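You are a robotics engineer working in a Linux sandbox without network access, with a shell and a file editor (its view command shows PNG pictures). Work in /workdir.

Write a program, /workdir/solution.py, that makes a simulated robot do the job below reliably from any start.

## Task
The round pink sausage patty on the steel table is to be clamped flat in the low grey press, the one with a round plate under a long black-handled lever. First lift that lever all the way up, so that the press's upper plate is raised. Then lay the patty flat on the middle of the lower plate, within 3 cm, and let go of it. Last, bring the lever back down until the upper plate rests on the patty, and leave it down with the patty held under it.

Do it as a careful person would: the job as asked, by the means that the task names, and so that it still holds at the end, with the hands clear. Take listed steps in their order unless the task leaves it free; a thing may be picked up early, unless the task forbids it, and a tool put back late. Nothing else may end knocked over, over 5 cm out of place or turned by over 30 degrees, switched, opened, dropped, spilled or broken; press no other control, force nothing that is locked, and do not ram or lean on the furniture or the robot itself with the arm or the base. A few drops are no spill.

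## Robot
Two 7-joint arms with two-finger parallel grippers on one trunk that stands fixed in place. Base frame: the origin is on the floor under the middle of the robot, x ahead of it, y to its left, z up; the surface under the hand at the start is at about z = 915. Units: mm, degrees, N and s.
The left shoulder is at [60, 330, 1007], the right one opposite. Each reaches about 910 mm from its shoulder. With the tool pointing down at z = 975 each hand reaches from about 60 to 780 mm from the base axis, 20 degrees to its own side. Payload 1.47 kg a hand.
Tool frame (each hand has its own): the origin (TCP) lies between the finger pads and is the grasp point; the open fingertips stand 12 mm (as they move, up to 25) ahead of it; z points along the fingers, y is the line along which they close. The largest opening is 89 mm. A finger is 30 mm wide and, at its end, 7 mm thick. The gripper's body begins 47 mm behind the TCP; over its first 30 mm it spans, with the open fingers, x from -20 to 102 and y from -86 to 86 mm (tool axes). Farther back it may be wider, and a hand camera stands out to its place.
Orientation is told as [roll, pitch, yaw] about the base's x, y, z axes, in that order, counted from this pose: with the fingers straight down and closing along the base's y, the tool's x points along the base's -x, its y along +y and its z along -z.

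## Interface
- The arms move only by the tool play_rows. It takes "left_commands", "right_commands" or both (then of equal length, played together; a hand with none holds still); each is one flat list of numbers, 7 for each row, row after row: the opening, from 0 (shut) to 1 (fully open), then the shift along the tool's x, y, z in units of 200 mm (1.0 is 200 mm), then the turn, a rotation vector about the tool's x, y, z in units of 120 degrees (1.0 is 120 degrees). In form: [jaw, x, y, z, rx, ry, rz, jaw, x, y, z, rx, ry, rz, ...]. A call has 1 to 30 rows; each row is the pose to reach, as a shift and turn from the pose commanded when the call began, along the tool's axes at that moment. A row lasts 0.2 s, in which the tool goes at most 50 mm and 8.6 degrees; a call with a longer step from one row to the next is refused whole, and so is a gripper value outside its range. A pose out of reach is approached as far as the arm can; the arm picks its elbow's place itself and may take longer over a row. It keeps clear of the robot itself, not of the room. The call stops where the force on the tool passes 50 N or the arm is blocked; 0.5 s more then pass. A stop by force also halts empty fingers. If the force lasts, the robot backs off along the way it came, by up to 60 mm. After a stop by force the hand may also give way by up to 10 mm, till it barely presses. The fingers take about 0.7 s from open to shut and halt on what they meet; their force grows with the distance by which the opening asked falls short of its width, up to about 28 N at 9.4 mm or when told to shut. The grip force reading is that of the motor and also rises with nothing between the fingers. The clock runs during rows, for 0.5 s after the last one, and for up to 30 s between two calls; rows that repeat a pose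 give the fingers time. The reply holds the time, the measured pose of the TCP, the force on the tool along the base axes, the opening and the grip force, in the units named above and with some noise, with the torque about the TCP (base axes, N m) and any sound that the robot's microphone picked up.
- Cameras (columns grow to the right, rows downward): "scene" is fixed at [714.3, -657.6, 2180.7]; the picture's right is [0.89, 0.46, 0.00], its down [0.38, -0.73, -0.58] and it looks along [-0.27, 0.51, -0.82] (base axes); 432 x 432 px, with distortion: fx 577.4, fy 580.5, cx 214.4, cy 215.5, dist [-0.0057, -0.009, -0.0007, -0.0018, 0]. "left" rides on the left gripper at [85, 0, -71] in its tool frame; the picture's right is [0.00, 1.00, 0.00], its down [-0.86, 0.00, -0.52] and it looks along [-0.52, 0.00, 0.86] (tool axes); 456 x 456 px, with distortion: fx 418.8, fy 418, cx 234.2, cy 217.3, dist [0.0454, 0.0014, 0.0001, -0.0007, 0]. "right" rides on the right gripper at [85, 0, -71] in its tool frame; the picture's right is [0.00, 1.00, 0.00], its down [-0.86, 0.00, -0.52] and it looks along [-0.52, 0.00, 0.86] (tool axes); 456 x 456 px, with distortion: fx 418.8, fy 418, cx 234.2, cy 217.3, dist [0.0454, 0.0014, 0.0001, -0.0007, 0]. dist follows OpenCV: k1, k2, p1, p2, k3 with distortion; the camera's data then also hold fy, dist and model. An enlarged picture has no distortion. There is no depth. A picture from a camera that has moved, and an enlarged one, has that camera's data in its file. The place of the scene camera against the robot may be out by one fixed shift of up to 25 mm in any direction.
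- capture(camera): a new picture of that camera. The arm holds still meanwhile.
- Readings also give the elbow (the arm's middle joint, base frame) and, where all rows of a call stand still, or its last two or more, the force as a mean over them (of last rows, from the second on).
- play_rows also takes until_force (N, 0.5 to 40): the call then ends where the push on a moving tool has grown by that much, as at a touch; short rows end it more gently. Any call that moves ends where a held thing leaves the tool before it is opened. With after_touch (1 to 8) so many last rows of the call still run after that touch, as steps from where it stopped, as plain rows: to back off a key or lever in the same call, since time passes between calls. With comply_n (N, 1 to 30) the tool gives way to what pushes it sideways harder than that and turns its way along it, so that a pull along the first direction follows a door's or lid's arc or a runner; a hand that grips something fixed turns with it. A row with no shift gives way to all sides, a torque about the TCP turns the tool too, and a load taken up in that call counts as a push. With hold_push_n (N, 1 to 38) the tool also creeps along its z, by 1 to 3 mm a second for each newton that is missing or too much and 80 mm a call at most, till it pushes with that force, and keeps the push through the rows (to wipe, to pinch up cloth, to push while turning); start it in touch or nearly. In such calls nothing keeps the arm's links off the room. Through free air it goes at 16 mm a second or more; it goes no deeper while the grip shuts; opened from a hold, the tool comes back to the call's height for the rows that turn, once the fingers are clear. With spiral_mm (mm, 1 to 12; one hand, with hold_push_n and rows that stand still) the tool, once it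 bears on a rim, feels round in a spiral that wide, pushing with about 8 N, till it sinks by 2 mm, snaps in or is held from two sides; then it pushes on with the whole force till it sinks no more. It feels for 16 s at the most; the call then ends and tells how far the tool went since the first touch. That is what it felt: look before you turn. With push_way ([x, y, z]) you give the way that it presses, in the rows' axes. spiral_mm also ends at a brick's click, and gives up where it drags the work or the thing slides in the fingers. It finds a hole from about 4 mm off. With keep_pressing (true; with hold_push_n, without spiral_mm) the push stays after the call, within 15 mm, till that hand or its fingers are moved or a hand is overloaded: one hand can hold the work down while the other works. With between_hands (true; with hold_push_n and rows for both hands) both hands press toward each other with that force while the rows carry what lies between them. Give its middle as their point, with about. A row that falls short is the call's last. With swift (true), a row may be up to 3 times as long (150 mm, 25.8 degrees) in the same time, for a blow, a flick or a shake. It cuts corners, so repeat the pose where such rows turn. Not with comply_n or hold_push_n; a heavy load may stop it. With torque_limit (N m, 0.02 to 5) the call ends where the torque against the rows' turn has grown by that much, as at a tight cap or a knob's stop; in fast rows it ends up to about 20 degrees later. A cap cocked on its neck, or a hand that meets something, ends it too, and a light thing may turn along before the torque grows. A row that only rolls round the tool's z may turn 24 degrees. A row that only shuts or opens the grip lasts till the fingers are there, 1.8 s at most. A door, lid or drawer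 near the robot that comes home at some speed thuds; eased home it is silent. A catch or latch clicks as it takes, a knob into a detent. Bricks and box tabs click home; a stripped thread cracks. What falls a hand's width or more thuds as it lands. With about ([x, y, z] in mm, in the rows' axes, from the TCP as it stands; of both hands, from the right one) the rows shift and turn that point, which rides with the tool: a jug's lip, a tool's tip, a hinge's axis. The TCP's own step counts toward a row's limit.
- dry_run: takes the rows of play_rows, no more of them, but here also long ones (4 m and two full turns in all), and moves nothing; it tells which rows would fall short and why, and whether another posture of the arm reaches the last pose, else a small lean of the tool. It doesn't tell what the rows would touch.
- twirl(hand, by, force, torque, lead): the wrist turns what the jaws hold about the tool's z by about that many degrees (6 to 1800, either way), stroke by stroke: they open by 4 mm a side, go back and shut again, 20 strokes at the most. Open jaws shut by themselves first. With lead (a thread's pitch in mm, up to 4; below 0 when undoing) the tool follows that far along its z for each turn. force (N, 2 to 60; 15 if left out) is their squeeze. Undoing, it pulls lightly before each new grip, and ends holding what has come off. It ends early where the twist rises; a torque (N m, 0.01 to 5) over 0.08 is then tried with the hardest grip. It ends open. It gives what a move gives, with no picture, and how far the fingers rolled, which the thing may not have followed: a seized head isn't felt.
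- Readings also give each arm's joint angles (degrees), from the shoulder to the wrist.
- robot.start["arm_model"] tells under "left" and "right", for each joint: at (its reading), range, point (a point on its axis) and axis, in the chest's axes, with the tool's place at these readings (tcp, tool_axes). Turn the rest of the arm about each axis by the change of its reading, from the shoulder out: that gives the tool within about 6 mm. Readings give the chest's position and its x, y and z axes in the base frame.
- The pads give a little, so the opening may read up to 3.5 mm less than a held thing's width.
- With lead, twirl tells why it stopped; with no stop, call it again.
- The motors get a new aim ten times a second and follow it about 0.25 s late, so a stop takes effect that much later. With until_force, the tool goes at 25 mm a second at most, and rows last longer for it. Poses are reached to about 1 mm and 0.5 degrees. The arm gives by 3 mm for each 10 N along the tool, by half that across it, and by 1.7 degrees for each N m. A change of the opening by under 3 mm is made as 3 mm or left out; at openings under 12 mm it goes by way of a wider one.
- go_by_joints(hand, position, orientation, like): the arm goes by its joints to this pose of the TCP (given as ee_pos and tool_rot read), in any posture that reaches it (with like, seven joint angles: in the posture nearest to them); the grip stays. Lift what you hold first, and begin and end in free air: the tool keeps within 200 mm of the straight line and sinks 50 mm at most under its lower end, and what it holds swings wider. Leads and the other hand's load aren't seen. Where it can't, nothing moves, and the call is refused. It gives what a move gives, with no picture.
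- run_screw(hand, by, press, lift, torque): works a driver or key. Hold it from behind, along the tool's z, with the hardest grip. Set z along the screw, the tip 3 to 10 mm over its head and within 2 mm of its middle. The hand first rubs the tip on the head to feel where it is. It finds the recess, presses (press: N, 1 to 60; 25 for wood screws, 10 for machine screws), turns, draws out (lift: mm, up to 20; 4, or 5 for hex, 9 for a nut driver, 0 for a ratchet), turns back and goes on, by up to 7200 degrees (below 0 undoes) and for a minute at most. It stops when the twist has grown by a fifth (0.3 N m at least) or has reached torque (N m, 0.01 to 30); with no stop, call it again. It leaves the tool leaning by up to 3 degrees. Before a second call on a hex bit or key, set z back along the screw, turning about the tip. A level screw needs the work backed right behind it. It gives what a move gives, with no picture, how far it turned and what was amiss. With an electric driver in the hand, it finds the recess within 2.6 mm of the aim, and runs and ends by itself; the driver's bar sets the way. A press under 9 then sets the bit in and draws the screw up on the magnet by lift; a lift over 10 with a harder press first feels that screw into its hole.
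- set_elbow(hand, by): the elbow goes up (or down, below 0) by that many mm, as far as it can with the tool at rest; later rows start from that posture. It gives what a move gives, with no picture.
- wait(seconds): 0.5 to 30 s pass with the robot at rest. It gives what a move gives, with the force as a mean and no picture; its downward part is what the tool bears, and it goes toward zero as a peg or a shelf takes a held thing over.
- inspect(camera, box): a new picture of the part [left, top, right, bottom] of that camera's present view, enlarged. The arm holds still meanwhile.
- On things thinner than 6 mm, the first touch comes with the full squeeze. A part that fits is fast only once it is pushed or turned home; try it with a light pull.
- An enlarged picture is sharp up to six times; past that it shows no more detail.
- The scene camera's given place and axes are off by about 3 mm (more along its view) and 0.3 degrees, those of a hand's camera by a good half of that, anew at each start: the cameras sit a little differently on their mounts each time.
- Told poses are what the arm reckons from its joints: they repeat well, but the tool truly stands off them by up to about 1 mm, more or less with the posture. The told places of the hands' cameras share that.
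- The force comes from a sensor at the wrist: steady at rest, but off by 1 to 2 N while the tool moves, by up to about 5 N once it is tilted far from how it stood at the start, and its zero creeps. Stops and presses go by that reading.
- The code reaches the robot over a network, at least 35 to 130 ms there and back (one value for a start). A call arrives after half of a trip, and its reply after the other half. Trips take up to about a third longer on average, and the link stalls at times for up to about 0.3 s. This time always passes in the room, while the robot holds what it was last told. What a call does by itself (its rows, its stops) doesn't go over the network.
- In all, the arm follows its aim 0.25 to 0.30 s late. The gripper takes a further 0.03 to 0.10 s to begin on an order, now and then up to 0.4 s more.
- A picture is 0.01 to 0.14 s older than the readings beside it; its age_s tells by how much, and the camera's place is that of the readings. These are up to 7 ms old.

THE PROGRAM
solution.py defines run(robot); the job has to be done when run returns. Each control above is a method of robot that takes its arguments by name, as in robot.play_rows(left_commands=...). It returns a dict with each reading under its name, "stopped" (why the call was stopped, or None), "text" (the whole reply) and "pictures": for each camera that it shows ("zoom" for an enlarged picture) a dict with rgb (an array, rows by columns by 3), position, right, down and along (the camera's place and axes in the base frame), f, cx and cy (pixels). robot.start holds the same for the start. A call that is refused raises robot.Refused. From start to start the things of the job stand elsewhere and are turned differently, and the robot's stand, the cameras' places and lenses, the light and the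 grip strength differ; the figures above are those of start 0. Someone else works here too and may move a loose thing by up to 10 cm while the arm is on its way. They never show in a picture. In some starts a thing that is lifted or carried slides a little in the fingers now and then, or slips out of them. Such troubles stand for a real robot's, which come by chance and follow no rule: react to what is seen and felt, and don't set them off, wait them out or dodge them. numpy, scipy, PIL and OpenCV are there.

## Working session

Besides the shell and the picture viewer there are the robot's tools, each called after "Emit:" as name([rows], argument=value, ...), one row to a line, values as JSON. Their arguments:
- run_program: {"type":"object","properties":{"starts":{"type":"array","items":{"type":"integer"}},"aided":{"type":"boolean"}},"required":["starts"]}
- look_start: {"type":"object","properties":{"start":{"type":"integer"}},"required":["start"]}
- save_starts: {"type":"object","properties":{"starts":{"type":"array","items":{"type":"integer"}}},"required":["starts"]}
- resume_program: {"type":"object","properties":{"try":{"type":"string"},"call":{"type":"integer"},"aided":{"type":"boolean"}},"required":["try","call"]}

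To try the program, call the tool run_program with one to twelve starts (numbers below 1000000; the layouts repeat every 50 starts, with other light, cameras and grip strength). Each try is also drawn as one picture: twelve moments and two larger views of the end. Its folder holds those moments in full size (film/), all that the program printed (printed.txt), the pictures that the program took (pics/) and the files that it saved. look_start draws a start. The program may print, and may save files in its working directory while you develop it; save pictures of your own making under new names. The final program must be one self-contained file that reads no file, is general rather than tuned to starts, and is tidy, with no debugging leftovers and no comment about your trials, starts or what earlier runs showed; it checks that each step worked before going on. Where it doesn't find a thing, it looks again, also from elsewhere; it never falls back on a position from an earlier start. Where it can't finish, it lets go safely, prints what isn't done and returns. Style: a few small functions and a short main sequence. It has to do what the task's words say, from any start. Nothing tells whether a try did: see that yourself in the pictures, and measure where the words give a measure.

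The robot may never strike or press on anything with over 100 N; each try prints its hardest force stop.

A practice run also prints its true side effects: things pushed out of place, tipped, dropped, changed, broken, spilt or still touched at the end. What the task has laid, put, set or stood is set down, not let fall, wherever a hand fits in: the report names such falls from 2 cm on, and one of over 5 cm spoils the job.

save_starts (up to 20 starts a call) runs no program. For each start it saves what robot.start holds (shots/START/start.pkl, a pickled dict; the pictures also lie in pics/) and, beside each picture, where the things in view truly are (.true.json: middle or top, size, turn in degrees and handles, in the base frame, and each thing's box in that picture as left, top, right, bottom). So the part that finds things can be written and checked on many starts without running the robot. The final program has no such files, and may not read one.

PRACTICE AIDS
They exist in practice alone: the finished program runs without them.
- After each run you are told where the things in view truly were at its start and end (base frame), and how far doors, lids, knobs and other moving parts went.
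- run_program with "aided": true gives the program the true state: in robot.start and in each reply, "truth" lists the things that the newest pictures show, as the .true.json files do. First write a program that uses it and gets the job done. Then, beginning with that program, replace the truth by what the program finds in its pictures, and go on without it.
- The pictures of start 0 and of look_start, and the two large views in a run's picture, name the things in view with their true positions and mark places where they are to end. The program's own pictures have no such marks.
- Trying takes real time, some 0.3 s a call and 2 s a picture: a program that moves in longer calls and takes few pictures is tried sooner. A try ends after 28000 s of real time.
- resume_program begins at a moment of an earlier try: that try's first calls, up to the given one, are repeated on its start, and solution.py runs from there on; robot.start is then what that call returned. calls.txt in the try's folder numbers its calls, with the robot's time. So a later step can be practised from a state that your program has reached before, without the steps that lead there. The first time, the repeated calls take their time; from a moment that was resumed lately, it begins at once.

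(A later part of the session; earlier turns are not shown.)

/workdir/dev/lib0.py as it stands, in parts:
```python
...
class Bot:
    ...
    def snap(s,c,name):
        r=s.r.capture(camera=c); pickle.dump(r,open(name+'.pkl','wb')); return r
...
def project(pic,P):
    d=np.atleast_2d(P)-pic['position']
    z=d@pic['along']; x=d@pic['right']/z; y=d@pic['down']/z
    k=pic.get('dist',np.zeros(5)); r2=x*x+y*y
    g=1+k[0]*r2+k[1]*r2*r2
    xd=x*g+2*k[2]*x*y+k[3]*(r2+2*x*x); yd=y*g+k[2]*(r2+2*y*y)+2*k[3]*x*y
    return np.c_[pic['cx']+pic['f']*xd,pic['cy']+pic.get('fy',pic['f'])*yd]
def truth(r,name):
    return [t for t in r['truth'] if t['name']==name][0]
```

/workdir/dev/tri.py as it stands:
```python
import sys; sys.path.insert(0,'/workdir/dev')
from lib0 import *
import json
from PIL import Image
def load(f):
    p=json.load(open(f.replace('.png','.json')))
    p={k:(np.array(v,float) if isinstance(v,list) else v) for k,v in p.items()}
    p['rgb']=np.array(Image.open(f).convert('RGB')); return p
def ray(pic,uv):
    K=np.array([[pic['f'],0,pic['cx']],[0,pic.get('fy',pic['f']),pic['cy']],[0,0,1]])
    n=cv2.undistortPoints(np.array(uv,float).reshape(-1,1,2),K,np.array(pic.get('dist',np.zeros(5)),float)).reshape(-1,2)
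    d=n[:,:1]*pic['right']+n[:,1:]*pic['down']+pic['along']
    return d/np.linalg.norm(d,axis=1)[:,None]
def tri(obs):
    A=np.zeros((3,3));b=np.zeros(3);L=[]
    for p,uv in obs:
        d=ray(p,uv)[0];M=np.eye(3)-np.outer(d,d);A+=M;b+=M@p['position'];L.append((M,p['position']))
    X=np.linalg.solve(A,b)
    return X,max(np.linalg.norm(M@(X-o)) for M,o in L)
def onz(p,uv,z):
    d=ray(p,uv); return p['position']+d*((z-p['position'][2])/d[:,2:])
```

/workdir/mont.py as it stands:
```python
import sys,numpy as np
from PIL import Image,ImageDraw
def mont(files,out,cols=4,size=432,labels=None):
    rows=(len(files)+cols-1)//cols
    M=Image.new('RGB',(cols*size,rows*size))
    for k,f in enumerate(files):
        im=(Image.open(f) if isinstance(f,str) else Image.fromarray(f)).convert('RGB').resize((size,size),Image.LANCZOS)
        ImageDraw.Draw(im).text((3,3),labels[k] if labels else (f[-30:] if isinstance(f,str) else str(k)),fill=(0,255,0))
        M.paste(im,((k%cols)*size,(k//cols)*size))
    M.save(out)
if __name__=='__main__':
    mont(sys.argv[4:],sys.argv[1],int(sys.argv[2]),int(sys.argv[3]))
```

View /workdir/pics/m5.png

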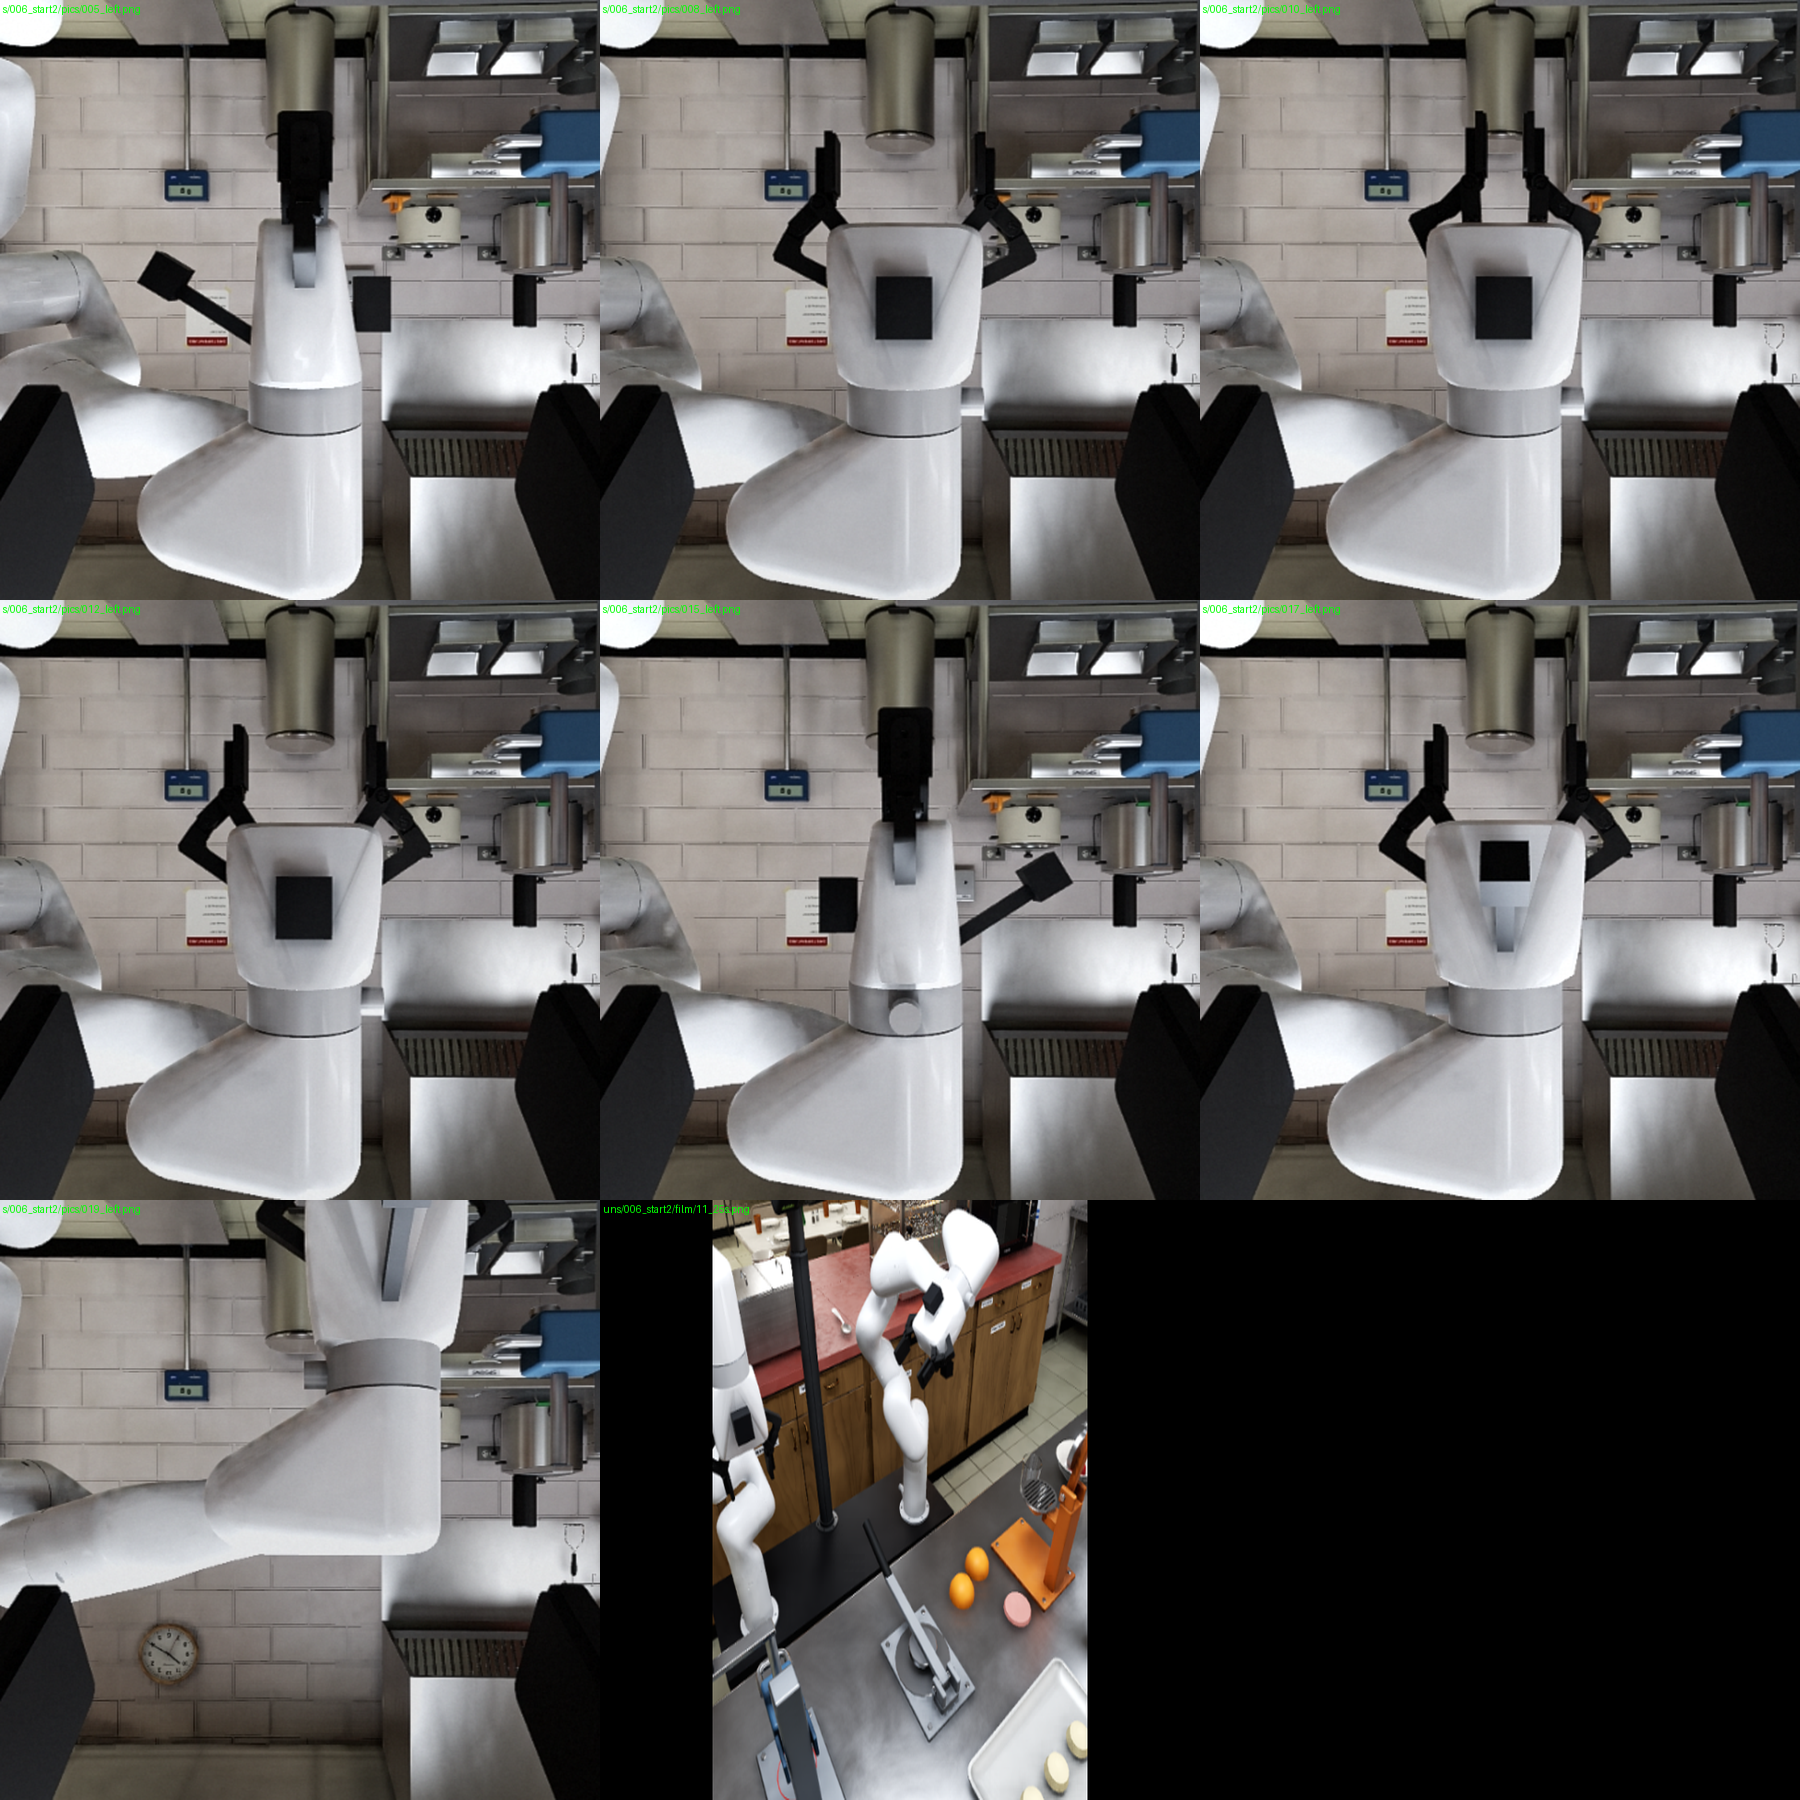

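```bash
cd /workdir; cat > dev/tr.py <<'E'
from tri import *
import os
def things(i):
    d={}
    for c in ['scene','left','right']:
        for t in json.load(open(f'/workdir/shots/{i}/pics/000_{c}.true.json'))['things']:
            if t not in d.setdefault(t['name'],[]): d[t['name']].append(t)
    return d
def tframe(i):
    d=things(i); L=d['tortilla press lever'][0]; piv=np.array(L['pivot']); u=np.array(L['handles'][0])-piv; u[2]=0; u/=np.linalg.norm(u)
    return np.array([piv[0],piv[1],0]),np.c_[u,np.cross([0,0,1],u),[0,0,1]]
def start(i): return pickle.load(open(f'/workdir/shots/{i}/start.pkl','rb'))
ALL=[i for i in range(50) if os.path.exists(f'/workdir/shots/{i}/start.pkl')]
E
cat > dev/t4.py <<'E'
from tr import *
np.set_printoptions(suppress=True,precision=0,linewidth=160)
for i in ALL:
    o,A=tframe(i); d=things(i); out=[]
    for n in ['sausage patty','orange half','juice glass','small cookie sheet']:
        S={tuple(((np.array(t['centre'])-o)@A)[:2].round().astype(int).tolist()) for t in d.get(n,[])}
        out.append(f'{n[:5]} {sorted(S)}')
    print(i,*out, set(d)-{'sausage patty','orange half','juice glass','small cookie sheet','tortilla press lever','tortilla press plate','can opener head','can opener crank','citrus press lever','dough ball'} or '')
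print(things(0)['citrus press lever'][0]); 
for i in (7,23,30,19):
  for n,v in things(i).items():
    if n in('small cookie sheet','dough ball') or 'can' == n[-3:]: print(v[0])
E
cd dev; python3 t4.py; cd ..; python3 mont.py pics/m6.png 4 456 shots/{0,3,7,30}/pics/000_left.png shots/{0,2,7,23}/pics/000_right.png
```

```text
0 sausa [(-62, -308)] orang [(69, -187), (94, -273)] juice [(220, -590)] small [] 
1 sausa [(10, -216)] orang [(102, -187), (126, -273)] juice [(220, -590)] small [] 
2 sausa [(9, -288)] orang [(132, -187), (157, -274)] juice [(220, -591)] small [] 
3 sausa [(184, -139)] orang [(78, -187), (102, -273)] juice [(221, -590)] small [] 
4 sausa [(9, -261)] orang [(188, -289), (212, -375)] juice [(219, -590)] small [] 
5 sausa [(-49, -115)] orang [(188, -152), (213, -238)] juice [(221, -590)] small [] 
6 sausa [(59, -123)] orang [(188, -243), (211, -329)] juice [] small [] {'scoop drawer'}
7 sausa [(-82, -402)] orang [] juice [] small [(-240, -119)] {'can of tomato soup'}
8 sausa [(69, -248)] orang [(218, -188), (242, -273)] juice [(218, -591)] small [] 
9 sausa [(14, -253)] orang [(161, -273)] juice [(221, -590)] small [] 
10 sausa [(28, -252)] orang [(237, -187), (261, -273)] juice [(220, -590)] small [] 
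11 sausa [(9, -255)] orang [(260, -187), (287, -281)] juice [(221, -589)] small [] 
12 sausa [(-35, -306)] orang [(141, -187), (165, -273)] juice [(219, -590)] small [] 
13 sausa [(-19, -133)] orang [(187, -119), (212, -205)] juice [] small [] 
14 sausa [(76, -290)] orang [(187, -226), (212, -312)] juice [(220, -590)] small [] 
15 sausa [(192, -303)] orang [(269, -187), (293, -274)] juice [(220, -590)] small [] 
16 sausa [(17, -247)] orang [(156, -187), (180, -274)] juice [(219, -590)] small [] 
17 sausa [(64, -177)] orang [(263, -186), (288, -272)] juice [(221, -589)] small [] 
18 sausa [(-47, -189)] orang [(251, -188), (275, -273)] juice [(220, -590)] small [] 
19 sausa [(9, -258)] orang [(220, -187), (244, -273)] juice [(219, -590)] small [] 
20 sausa [(43, -240)] orang [(189, -246), (213, -332)] juice [(221, -590)] small [] 
21 sausa [(18, -179)] orang [(189, -266), (213, -352)] juice [(221, -590)] small [] {'soup bowl'}
22 sausa [(278, -24)] orang [(256, -187), (280, -273)] juice [(221, -590)] small [] 
23 sausa [(-106, -398)] orang [] juice [] small [] {'blender plug', 'blender cord', 'blender'}
24 sausa [(7, -244)] orang [(220, -187), (245, -273)] juice [(219, -589)] small [] 
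25 sausa [(-41, -277)] orang [(212, -241)] juice [(220, -590)] small [] 
26 sausa [(15, -223)] orang [(115, -187), (138, -273)] juice [(218, -590)] small [] 
27 sausa [(-49, -175)] orang [(94, -187), (118, -273)] juice [(220, -590)] small [] 
28 sausa [(-18, -173)] orang [(106, -187), (129, -273)] juice [(219, -590)] small [] 
29 sausa [(-9, -162)] orang [(134, -187), (158, -273)] juice [(220, -589)] small [] {'strawberry'}
30 sausa [(-172, -341)] orang [] juice [] small [] {'blender plug', 'blender cord', 'blender'}
31 sausa [(27, -147)] orang [(219, -186), (243, -272)] juice [(220, -590)] small [] 
33 sausa [(6, -225)] orang [(125, -187), (149, -273)] juice [(220, -590)] small [] 
34 sausa [(-58, -136)] orang [] juice [] small [] 
35 sausa [(-26, -265)] orang [(128, -187), (152, -273)] juice [(220, -589)] small [] 
36 sausa [(135, -153)] orang [(187, -290), (212, -375)] juice [(220, -590)] small [] 
37 sausa [(198, -174)] orang [(187, -277), (206, -348)] juice [(219, -591)] small [] 
38 sausa [(-49, -262)] orang [(152, -187), (175, -273)] juice [(220, -590)] small [] {'strawberry'}
39 sausa [(122, -278)] orang [(212, -204)] juice [(220, -589)] small [] {'soup bowl'}
40 sausa [(-18, -302)] orang [(188, -139), (213, -225)] juice [(222, -590)] small [] 
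41 sausa [(-81, -352)] orang [(82, -187), (106, -273)] juice [(220, -590)] small [] {'strawberry'}
42 sausa [(21, -175)] orang [(188, -157), (212, -243)] juice [(220, -591)] small [] 
43 sausa [(-60, -147)] orang [(80, -273)] juice [(220, -590)] small [] 
44 sausa [(56, -299)] orang [(188, -239), (212, -325)] juice [(220, -590)] small [] 
45 sausa [(80, -304)] orang [(189, -238), (213, -323)] juice [(221, -590)] small [] 
46 sausa [(-48, -169)] orang [(261, -187), (285, -273)] juice [(221, -590)] small [] 
47 sausa [(-38, -242)] orang [(113, -187), (138, -273)] juice [(221, -590)] small [] 
48 sausa [(30, -260)] orang [(187, -220), (212, -306)] juice [(221, -590)] small [] 
49 sausa [(218, -61)] orang [(153, -187), (178, -273)] juice [(219, -591)] small [] 
{'name': 'citrus press lever', 'centre': [625.0, 332.0, 1294.0], 'handles': [[667.0, 329.0, 1434.0]], 'moves': 'turns', 'axis': [-0.08, -1.0, 0.0], 'pivot': [595.0, 334.0, 1132.0], 'now': -0.0, 'shut_open': [0.0, 110.0], 'box': [362, 47, 434, 149]}
{'name': 'dough ball', 'centre': [358.0, -124.0, 939.0], 'size': [52.0, 52.0, 35.0], 'yaw': 88.0, 'tilt': 0, 'foot_top_z': [922.0, 957.0], 'box': [115, 264, 136, 282]}
{'name': 'small cookie sheet', 'centre': [361.0, -44.0, 927.0], 'size': [320.0, 230.0, 24.0], 'yaw': 88.0, 'tilt': 0, 'foot_top_z': [915.0, 939.0], 'box': [71, 189, 185, 308]}
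{'name': 'dough ball', 'centre': [360.0, -1.0, 939.0], 'size': [52.0, 52.0, 35.0], 'yaw': 94.0, 'tilt': 0, 'foot_top_z': [922.0, 957.0], 'box': [180, 211, 199, 229]}
{'name': 'dough ball', 'centre': [355.0, -15.0, 939.0], 'size': [52.0, 52.0, 35.0], 'yaw': 96.0, 'tilt': 0, 'foot_top_z': [922.0, 957.0], 'box': [173, 230, 191, 246]}
```

View /workdir/pics/m6.png

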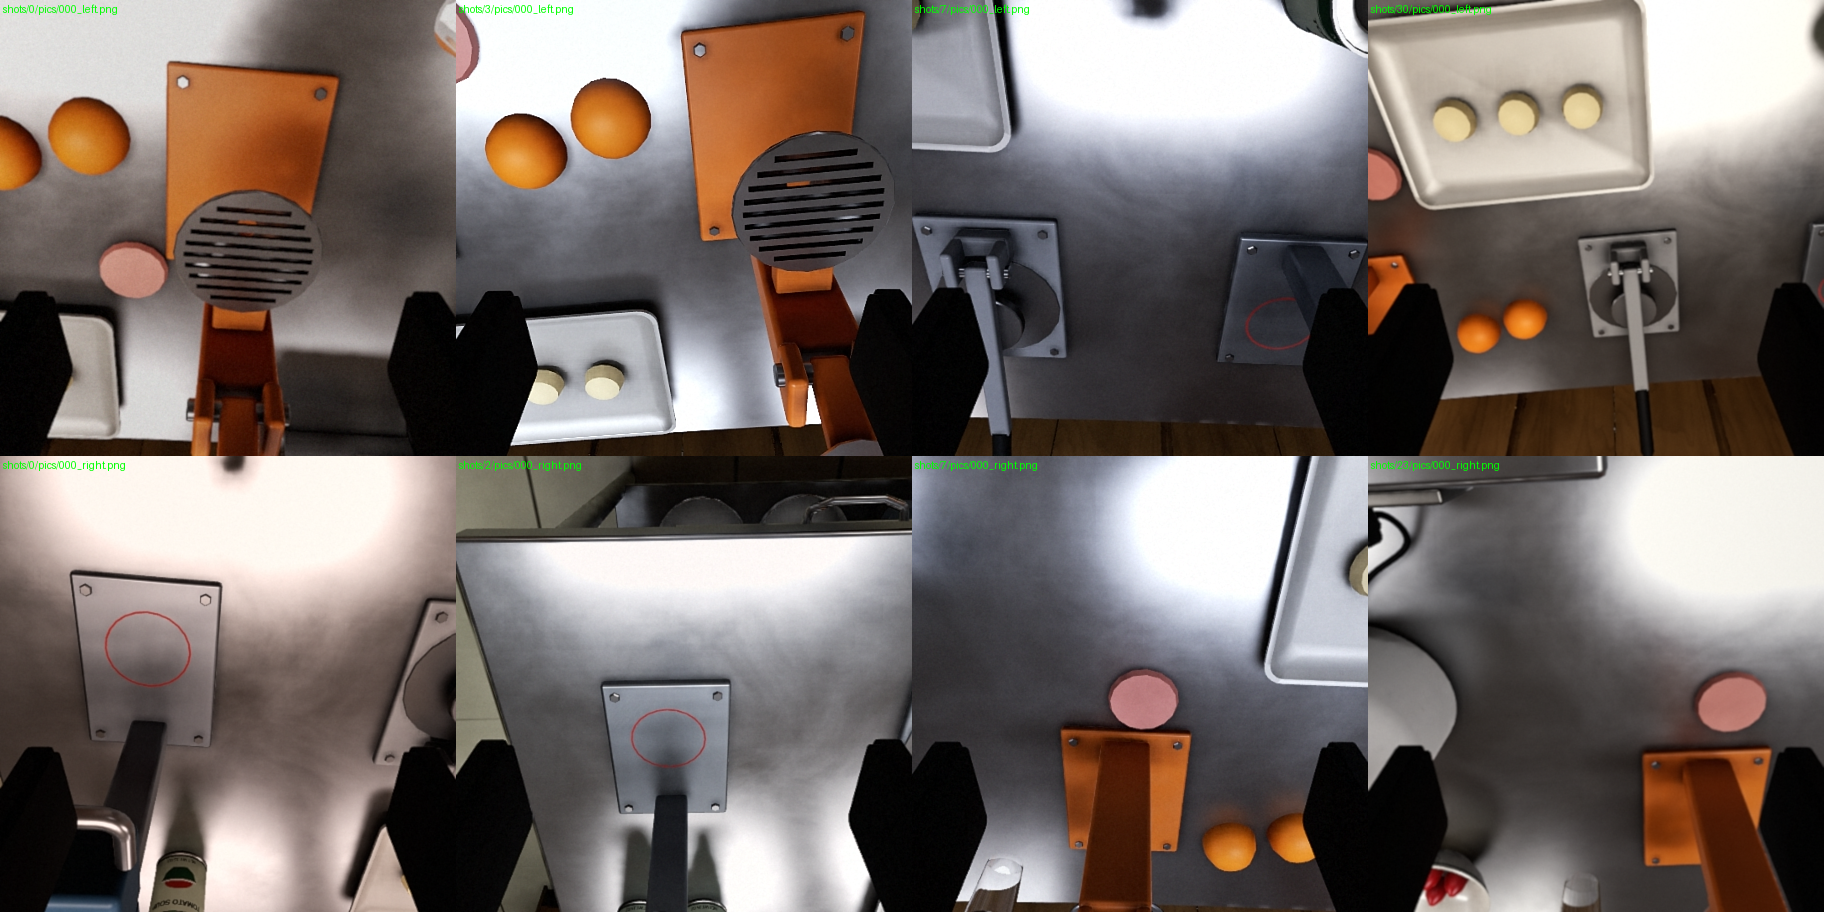

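```bash
cd /workdir; cat > dev/t5.py <<'E'
from tr import *
np.set_printoptions(suppress=True,precision=0,linewidth=160)
def inframe(p,i):
    o,A=tframe(i); p=dict(p); p['position']=(p['position']-o)@A
    for k in('right','down','along'): p[k]=p[k]@A
    return p
if __name__=='__main__':
  P=[inframe(load(f'/workdir/shots/{i}/pics/000_{c}.png'),i) for i,c in zip([0,3,7,30,0,2,7,23],['left']*4+['right']*4)]
  def o(x,y): return P[int(y//456)*4+int(x//456)],[x%456,y%456]
  print('citrus base',[onz(*o(*q),925)[0] for q in[(167,63),(339,77),(168,259),(683,33),(865,14),(702,240),(1061,730),(1191,732),(1177,851),(1069,849)]])
  print('column foot',[onz(*o(*q),925)[0] for q in[(1100,740),(1148,741),(1685,761),(1731,760)]])
  print('opener base',[onz(*o(*q),925)[0] for q in[(71,573),(221,586),(210,746),(90,741),(602,683),(731,681),(725,811),(620,812)]])
  print('column foot',[onz(*o(*q),925)[0] for q in[(133,721),(166,722),(657,796),(687,796)]])
  print('strainer',tri([o(248,251),o(813,201)]),[onz(*o(*q),1055)[0] for q in[(175,250),(321,250),(250,191),(250,311)]])
  print('tray',[onz(*o(*q),939)[0] for q in[(118,318),(121,435),(658,312),(676,425),(1010,150),(1425,210),(1654,185),(1265,680)]])
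E
cat > dev/t6.py <<'E'
from t5 import *
import sys; sys.path.insert(0,'/workdir')
from mont import mont
# rods: a, b, half sizes (across in the u-z plane, along v)
RODS=[((-41,0,920),(169,0,920),5,74),((-30,0,950),(15,0,950),27,28),
((-38,-420,920),(190,-420,920),5,75),((0,-420,925),(0,-420,1150),27,27),((27,-420,1040),(135,-420,1040),17,52),
((0,-420,1132),(-45,-420,1380),11,11),((-45,-420,1380),(-90,-420,1490),14,14),((10,-420,1175),(-3,-420,1250),10,38),
((-40,340,920),(165,340,920),5,70),((-10,340,925),(-10,340,1250),18,18),((-30,340,1140),(120,340,1140),28,35),
((50,340,1160),(50,340,1275),10,10),((50,380,1270),(50,381,1270),10,65),((50,430,1275),(50,430,1340),13,13),
((-355,-119,927),(-125,-119,927),12,160),
((-5,0,962),(232,0,983),8,11),((232,0,983),(362,0,1025),12,12),((41,0,951),(119,0,957),6,39)]
def draw(p,rods,s=1.3):
    im=cv2.resize(p['rgb'],None,fx=s,fy=s,interpolation=cv2.INTER_CUBIC)
    for a,b,h,w in rods:
        a=np.array(a,float);b=np.array(b,float);d=b-a
        if abs(d[1])>0 and abs(d[0])+abs(d[2])==0: a=a-[h,0,0]; b=b+[h,0,0]; b[1]=a[1]; d=b-a
        d/=np.linalg.norm(d); n=np.cross(d,[0,1,0])*h; v=np.array([0,w,0])
        C=np.array([e+i*n+j*v for e in(a,b) for i,j in((1,1),(1,-1),(-1,-1),(-1,1))])
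        if ((C-p['position'])@p['along']).min()<30: continue
        U=((project(p,C)+.5)*s-.5)*16
        if np.abs(U).max()>1e5: continue
        for i,j in[(0,1),(1,2),(2,3),(3,0),(4,5),(5,6),(6,7),(7,4),(0,4),(1,5),(2,6),(3,7)]:
            cv2.line(im,tuple(U[i].astype(int).tolist()),tuple(U[j].astype(int).tolist()),(0,255,0),1,cv2.LINE_AA,4)
    return im
if __name__=='__main__':
  R='/workdir/runs/004_start2/pics/'
  P=[inframe(load(R+n+'.png'),2) for n in '020_left 023_right 025_right 016_left 013_left 009_left'.split()]
  P+=[inframe(load(f'/workdir/shots/{i}/pics/000_scene.png'),i) for i in(7,6,23)]
  mont([draw(p,RODS) for p in P],'/workdir/pics/m7.png',3,600)
E
cd dev; python3 t5.py; python3 t6.py
```

```text
citrus base [array([ 169., -345.,  925.]), array([ 170., -493.,  925.]), array([ -39., -346.,  925.]), array([ 169., -347.,  925.]), array([ 168., -492.,  925.]), array([ -37., -345.,  925.]), array([ -40., -495.,  925.]), array([ -43., -346.,  925.]), array([ 170., -345.,  925.]), array([ 172., -496.,  925.])]
column foot [array([ -26., -450.,  925.]), array([ -27., -394.,  925.]), array([ -25., -442.,  925.]), array([ -23., -388.,  925.])]
opener base [array([166., 409., 925.]), array([165., 272., 925.]), array([-30., 273., 925.]), array([-33., 411., 925.]), array([168., 410., 925.]), array([169., 272., 925.]), array([-33., 274., 925.]), array([-33., 412., 925.])]
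column foot [array([ -0., 361., 925.]), array([  1., 324., 925.]), array([ -4., 362., 925.]), array([ -5., 323., 925.])]
strainer (array([  92., -418., 1083.]), np.float64(0.0842141110286074)) [array([  69., -368., 1055.]), array([  77., -472., 1055.]), array([ 120., -417., 1055.]), array([  15., -428., 1055.])]
tray [array([-118., -290.,  939.]), array([-347., -282.,  939.]), array([-123., -286.,  939.]), array([-339., -283.,  939.]), array([-126.,   44.,  939.]), array([-120., -274.,  939.]), array([-127.,   43.,  939.]), array([-125., -279.,  939.])]
```

View /workdir/pics/m7.png

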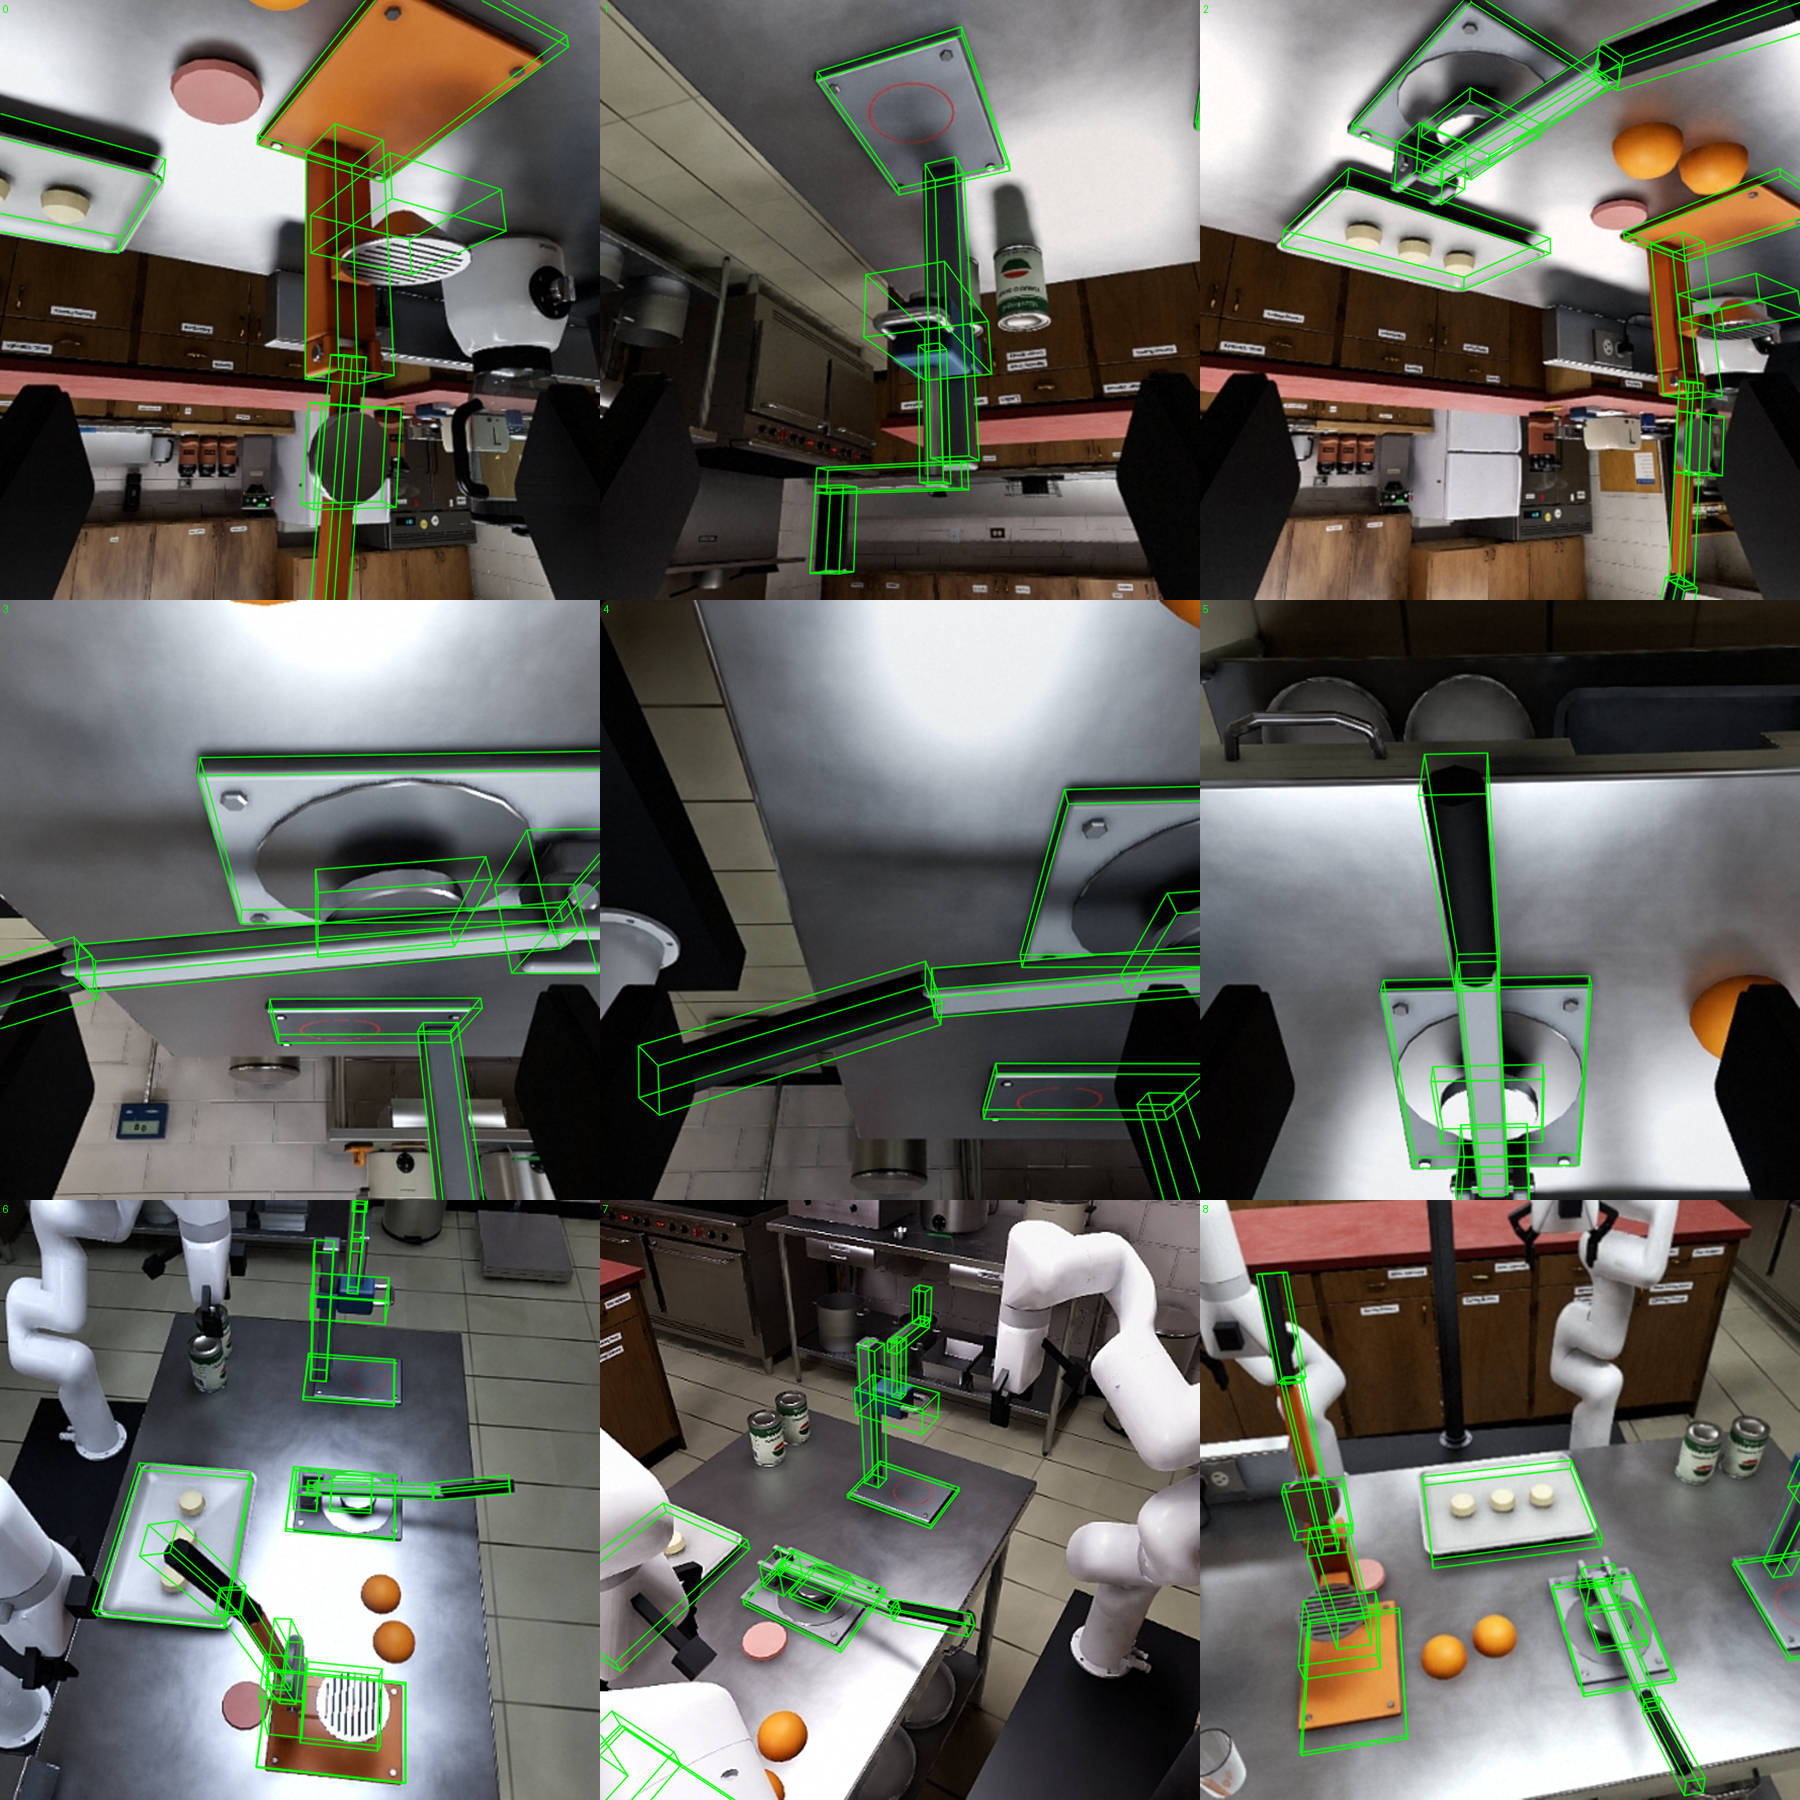

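```bash
cd /workdir; cat > dev/e4.py <<'E'
exec_=None
def run(robot):
    b=Bot(robot); h='right'; b.jaw[h]=0
    piv=np.array([645,-13,962.]); a=np.arctan2(-5,-307); U=np.array([np.cos(a),np.sin(a),0]); Z=np.array([0,0,1.]); V=np.cross(Z,U)
    def pose(e,bb=None,sg=-1,r=339,back=0):
        if bb is None: bb=45-(e-9.2)*0.12
        e=np.radians(e);bb=np.radians(bb)
        z=-(U*np.cos(bb)+Z*np.sin(bb)); y=V*sg
        return piv+r*(U*np.cos(e)+Z*np.sin(e))-back*z,np.c_[np.cross(y,z),y,z]
    cmd=[pose(9.2)]
    def rows(ps,**kw):
        p0,Ra=cmd[0]; out=[]
        for p,R in ps: out+=[b.jaw[h],*(Ra.T@(p-p0)/200),*(np.degrees(Rot.from_matrix(Ra.T@R).as_rotvec())/120)]
        b.last=robot.play_rows(right_commands=[float(x) for x in out],**kw)
        cmd[0]=b.pose(h) if b.last['stopped'] else ps[-1]
        rep()
    def rep():
        L=b.last; d=b.pose(h)[0]-piv; e=np.arctan2(d[2],d@U); t=-U*np.sin(e)+Z*np.cos(e); n=U*np.cos(e)+Z*np.sin(e); F=np.array(L[h+'_force']); c=cmd[0][0]-piv
        print(f"t {L['time_s']} cmd {np.degrees(np.arctan2(c[2],c@U)):.1f} e {np.degrees(e):.2f} r {d@n:.1f} v {d@V:.1f} Ft {F@t:.1f} Fr {F@n:.1f} Fv {F@V:.1f} T {L[h+'_ft_torque']} op {L[h+'_opening']} lever_e {104.2-truth(L,'tortilla press lever')['now']:.1f}",(L['stopped'] or '')[:70])
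    def wait(s): b.last=robot.wait(seconds=s); rep()
    rows([pose(9.2+j) for j in range(1,11)]); wait(1); wait(3)
    rows([pose(19.2+2*j) for j in range(1,16)]); wait(1); wait(3)
    rows([pose(49.2+3*j) for j in range(1,16)]); wait(1)
    for e in (98,102,104,105,106,107,108,109): 
        rows([pose(e)]*3)
    b.snap(h,'a')
    for e in (106,104,102,100,98): 
        rows([pose(e)]*3)
    rows([pose(98-3*j) for j in range(1,28)]); b.snap(h,'b')
    for e in (14,12,10,8,6,4,3,2,1,0): 
        rows([pose(e)]*3)
        if b.last['stopped']: break
    b.snap(h,'c')
E
cat dev/lib0.py dev/kin.py dev/e4.py > solution.py
```

```text
(no output)
```

Emit:
resume_program(try="runs/005_start2", call=7, aided=true)

```text
start 2: the program ran to its end; ended at 63 s after 35 calls; force stops 0; side effects: dough press lever is still touched; picture: runs/007_start2/film.png
truly, at the start (base frame, mm): tortilla press lever middle [481.0, -15.0, 978.0], turned to 95.0 degrees (shut 0.0, open 102.0); sausage patty middle [631.0, 275.0, 921.0], turned -134.0 degrees; tortilla press plate top [565.0, -14.0, 930.0], turned -89.0 degrees; can opener crank middle [602.0, -407.0, 1274.0], turned to 0.0 degrees (shut 0.0, open 360.0); can opener head middle [605.0, -353.0, 1147.0], slid to 0.0 (shut 0.0, open 85.0); orange half middle [484.0, 258.0, 933.0], turned -89.0 degrees; citrus press lever middle [668.0, 408.0, 1294.0], turned to -0.0 degrees (shut 0.0, open 110.0); juice glass middle [415.0, 574.0, 958.0], turned -89.0 degrees; orange half middle [510.0, 172.0, 933.0], turned -89.0 degrees
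truly, at the end (base frame, mm): tortilla press lever middle [480.0, -15.0, 958.0], turned to 102.0 degrees (shut 0.0, open 102.0); sausage patty middle [631.0, 275.0, 921.0], turned -134.0 degrees; tortilla press plate top [565.0, -14.0, 930.0], turned -89.0 degrees; orange half middle [510.0, 172.0, 933.0], turned -89.0 degrees; orange half middle [484.0, 258.0, 933.0], turned -89.0 degrees; rolling pin drawer middle [570.0, -144.0, 799.0], slid to 0.0 (shut 0.0, open 338.0); citrus press lever middle [668.0, 408.0, 1294.0], turned to -0.0 degrees (shut 0.0, open 110.0); juice glass middle [415.0, 574.0, 958.0], turned -89.0 degrees
truly, parts that move: tortilla press lever turns from 0 (shut) to 102 (open) degrees: 95 at the start, -0 to 102 on the way, 102 at the end; can opener crank turns from 0 (shut) to 360 (open) degrees: 0 at the start, 0 to 0 on the way, 0 at the end; can opener head slides from 0 (shut) to 85 (open) mm: 0 at the start, 0 to 0 on the way, 0 at the end; citrus press lever turns from 0 (shut) to 110 (open) degrees: -0 at the start, -0 to -0 on the way, -0 at the end; rolling pin drawer slides from 0 (shut) to 338 (open) mm: 0 at the start, 0 to 0 on the way, 0 at the end
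p 23.6 lever_e 98.3 
t 31.3 cmd 102.0 e 100.75 r 334.6 v 0.1 Ft -21.1 Fr -13.8 Fv 8.2 T [-0.12, 0.34, -0.09] op 23.6 lever_e 102.2 
t 32.5 cmd 104.0 e 102.69 r 335.1 v 0.2 Ft -21.2 Fr -14.0 Fv 7.1 T [-0.13, 0.34, -0.11] op 23.6 lever_e 104.1 
t 33.7 cmd 105.0 e 103.61 r 337.8 v 0.2 Ft -23.0 Fr -13.1 Fv 7.6 T [-0.13, 0.21, -0.09] op 23.6 lever_e 104.2 
t 34.9 cmd 106.0 e 104.34 r 340.1 v 0.2 Ft -24.1 Fr -11.8 Fv 8.5 T [-0.16, 0.11, -0.07] op 23.6 lever_e 104.2 
t 36.1 cmd 107.0 e 105.19 r 342.5 v 0.3 Ft -24.8 Fr -10.8 Fv 8.2 T [-0.13, -0.02, -0.01] op 23.2 lever_e 104.2 
t 37.3 cmd 108.0 e 105.97 r 344.2 v 0.4 Ft -23.4 Fr -8.8 Fv 7.6 T [-0.14, 0.06, 0.06] op 24.0 lever_e 104.2 
t 38.5 cmd 109.0 e 108.30 r 343.9 v 0.4 Ft -2.5 Fr 1.9 Fv 0.1 T [-0.05, 0.02, -0.03] op 26.8 lever_e 104.2 
t 39.8 cmd 106.0 e 106.61 r 343.9 v 0.6 Ft 19.6 Fr 14.4 Fv -8.4 T [0.01, 0.02, -0.3] op 25.6 lever_e 102.8 
t 41.0 cmd 104.0 e 104.85 r 343.1 v 0.5 Ft 20.2 Fr 12.9 Fv -8.2 T [-0.03, -0.04, -0.31] op 25.2 lever_e 101.0 
t 42.2 cmd 102.0 e 102.86 r 342.5 v 0.4 Ft 20.3 Fr 11.5 Fv -8.6 T [-0.04, 0.0, -0.31] op 25.2 lever_e 99.0 
t 43.4 cmd 100.0 e 101.02 r 341.6 v 0.3 Ft 20.3 Fr 9.3 Fv -7.5 T [0.01, -0.04, -0.3] op 25.2 lever_e 97.2 
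t 44.6 cmd 98.0 e 99.05 r 340.7 v 0.3 Ft 20.0 Fr 7.5 Fv -7.9 T [-0.02, -0.12, -0.3] op 25.2 lever_e 95.2 
t 50.6 cmd 17.0 e 19.30 r 332.5 v 0.2 Ft 20.7 Fr -19.3 Fv -4.3 T [0.04, -0.62, -0.02] op 24.0 lever_e 18.4 
t 51.9 cmd 14.0 e 16.26 r 332.5 v 0.2 Ft 20.2 Fr -17.4 Fv -2.8 T [0.01, -0.64, -0.03] op 24.0 lever_e 15.3 
t 53.0 cmd 12.0 e 14.34 r 332.3 v 0.1 Ft 20.7 Fr -17.9 Fv -1.8 T [0.0, -0.63, -0.04] op 24.0 lever_e 13.3 
t 54.2 cmd 10.0 e 12.33 r 332.4 v 0.4 Ft 20.6 Fr -17.5 Fv -0.4 T [-0.01, -0.68, -0.03] op 24.0 lever_e 11.2 
t 55.5 cmd 8.0 e 10.37 r 332.1 v 0.2 Ft 20.6 Fr -17.5 Fv -0.1 T [-0.02, -0.66, -0.03] op 24.0 lever_e 9.1 
t 56.6 cmd 6.0 e 8.31 r 331.9 v 0.4 Ft 20.9 Fr -16.8 Fv 1.7 T [-0.07, -0.69, -0.07] op 24.0 lever_e 7.0 
t 57.8 cmd 4.0 e 6.30 r 331.5 v 0.2 Ft 21.1 Fr -14.9 Fv 3.6 T [-0.07, -0.67, -0.1] op 24.0 lever_e 4.9 
t 59.0 cmd 3.0 e 5.30 r 331.3 v 0.3 Ft 21.1 Fr -15.0 Fv 3.6 T [-0.08, -0.66, -0.06] op 24.0 lever_e 3.9 
t 60.3 cmd 2.0 e 4.27 r 331.4 v 0.2 Ft 20.4 Fr -14.5 Fv 4.3 T [-0.07, -0.67, -0.04] op 24.0 lever_e 2.8 
t 61.5 cmd 1.0 e 3.53 r 331.8 v 0.2 Ft 24.2 Fr -13.2 Fv 6.5 T [-0.13, -0.6, -0.02] op 24.0 lever_e 2.2 
t 62.6 cmd 0.0 e 2.63 r 333.5 v 0.1 Ft 25.9 Fr -7.0 Fv 9.6 T [-0.12, -0.62, -0.09] op 24.0 lever_e 2.2
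```

```bash
cd /workdir; head -12 runs/007_start2/printed.txt; python3 mont.py pics/m8.png 3 456 $(ls runs/007_start2/pics/*right.png | tail -n 3)
```

```text
t 9.9 cmd 19.2 e 16.47 r 339.0 v 0.2 Ft -25.5 Fr 4.2 Fv -3.6 T [0.0, 0.65, 0.14] op 24.0 lever_e 16.7 
t 11.5 cmd 19.2 e 16.54 r 339.0 v 0.2 Ft -24.9 Fr 4.1 Fv -3.8 T [-0.03, 0.62, 0.08] op 24.0 lever_e 16.8 
t 15.0 cmd 19.2 e 16.75 r 339.0 v 0.1 Ft -23.2 Fr 4.6 Fv -3.7 T [-0.09, 0.58, -0.06] op 24.0 lever_e 17.0 
t 18.6 cmd 49.2 e 47.01 r 336.7 v -0.2 Ft -25.1 Fr 2.6 Fv 6.1 T [-0.04, 0.57, -0.12] op 24.0 lever_e 49.0 
t 20.2 cmd 49.2 e 47.10 r 336.8 v -0.2 Ft -23.8 Fr 2.2 Fv 5.5 T [-0.05, 0.6, -0.11] op 24.0 lever_e 49.1 
t 23.8 cmd 49.2 e 47.26 r 336.9 v -0.2 Ft -22.3 Fr 1.5 Fv 5.0 T [-0.14, 0.45, -0.23] op 24.0 lever_e 49.2 
t 27.4 cmd 94.2 e 92.87 r 333.0 v 0.1 Ft -23.7 Fr -12.6 Fv 8.2 T [0.02, 0.48, -0.17] op 23.6 lever_e 94.7 
t 28.9 cmd 94.2 e 92.96 r 333.2 v -0.0 Ft -21.4 Fr -12.1 Fv 7.1 T [-0.02, 0.48, -0.14] op 23.6 lever_e 94.8 
t 30.1 cmd 98.0 e 96.79 r 334.2 v -0.1 Ft -21.7 Fr -13.7 Fv 7.6 T [-0.05, 0.39, -0.18] op 23.6 lever_e 98.3 
t 31.3 cmd 102.0 e 100.75 r 334.6 v 0.1 Ft -21.1 Fr -13.8 Fv 8.2 T [-0.12, 0.34, -0.09] op 23.6 lever_e 102.2 
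t 32.5 cmd 104.0 e 102.69 r 335.1 v 0.2 Ft -21.2 Fr -14.0 Fv 7.1 T [-0.13, 0.34, -0.11] op 23.6 lever_e 104.1 
t 33.7 cmd 105.0 e 103.61 r 337.8 v 0.2 Ft -23.0 Fr -13.1 Fv 7.6 T [-0.13, 0.21, -0.09] op 23.6 lever_e 104.2 
```

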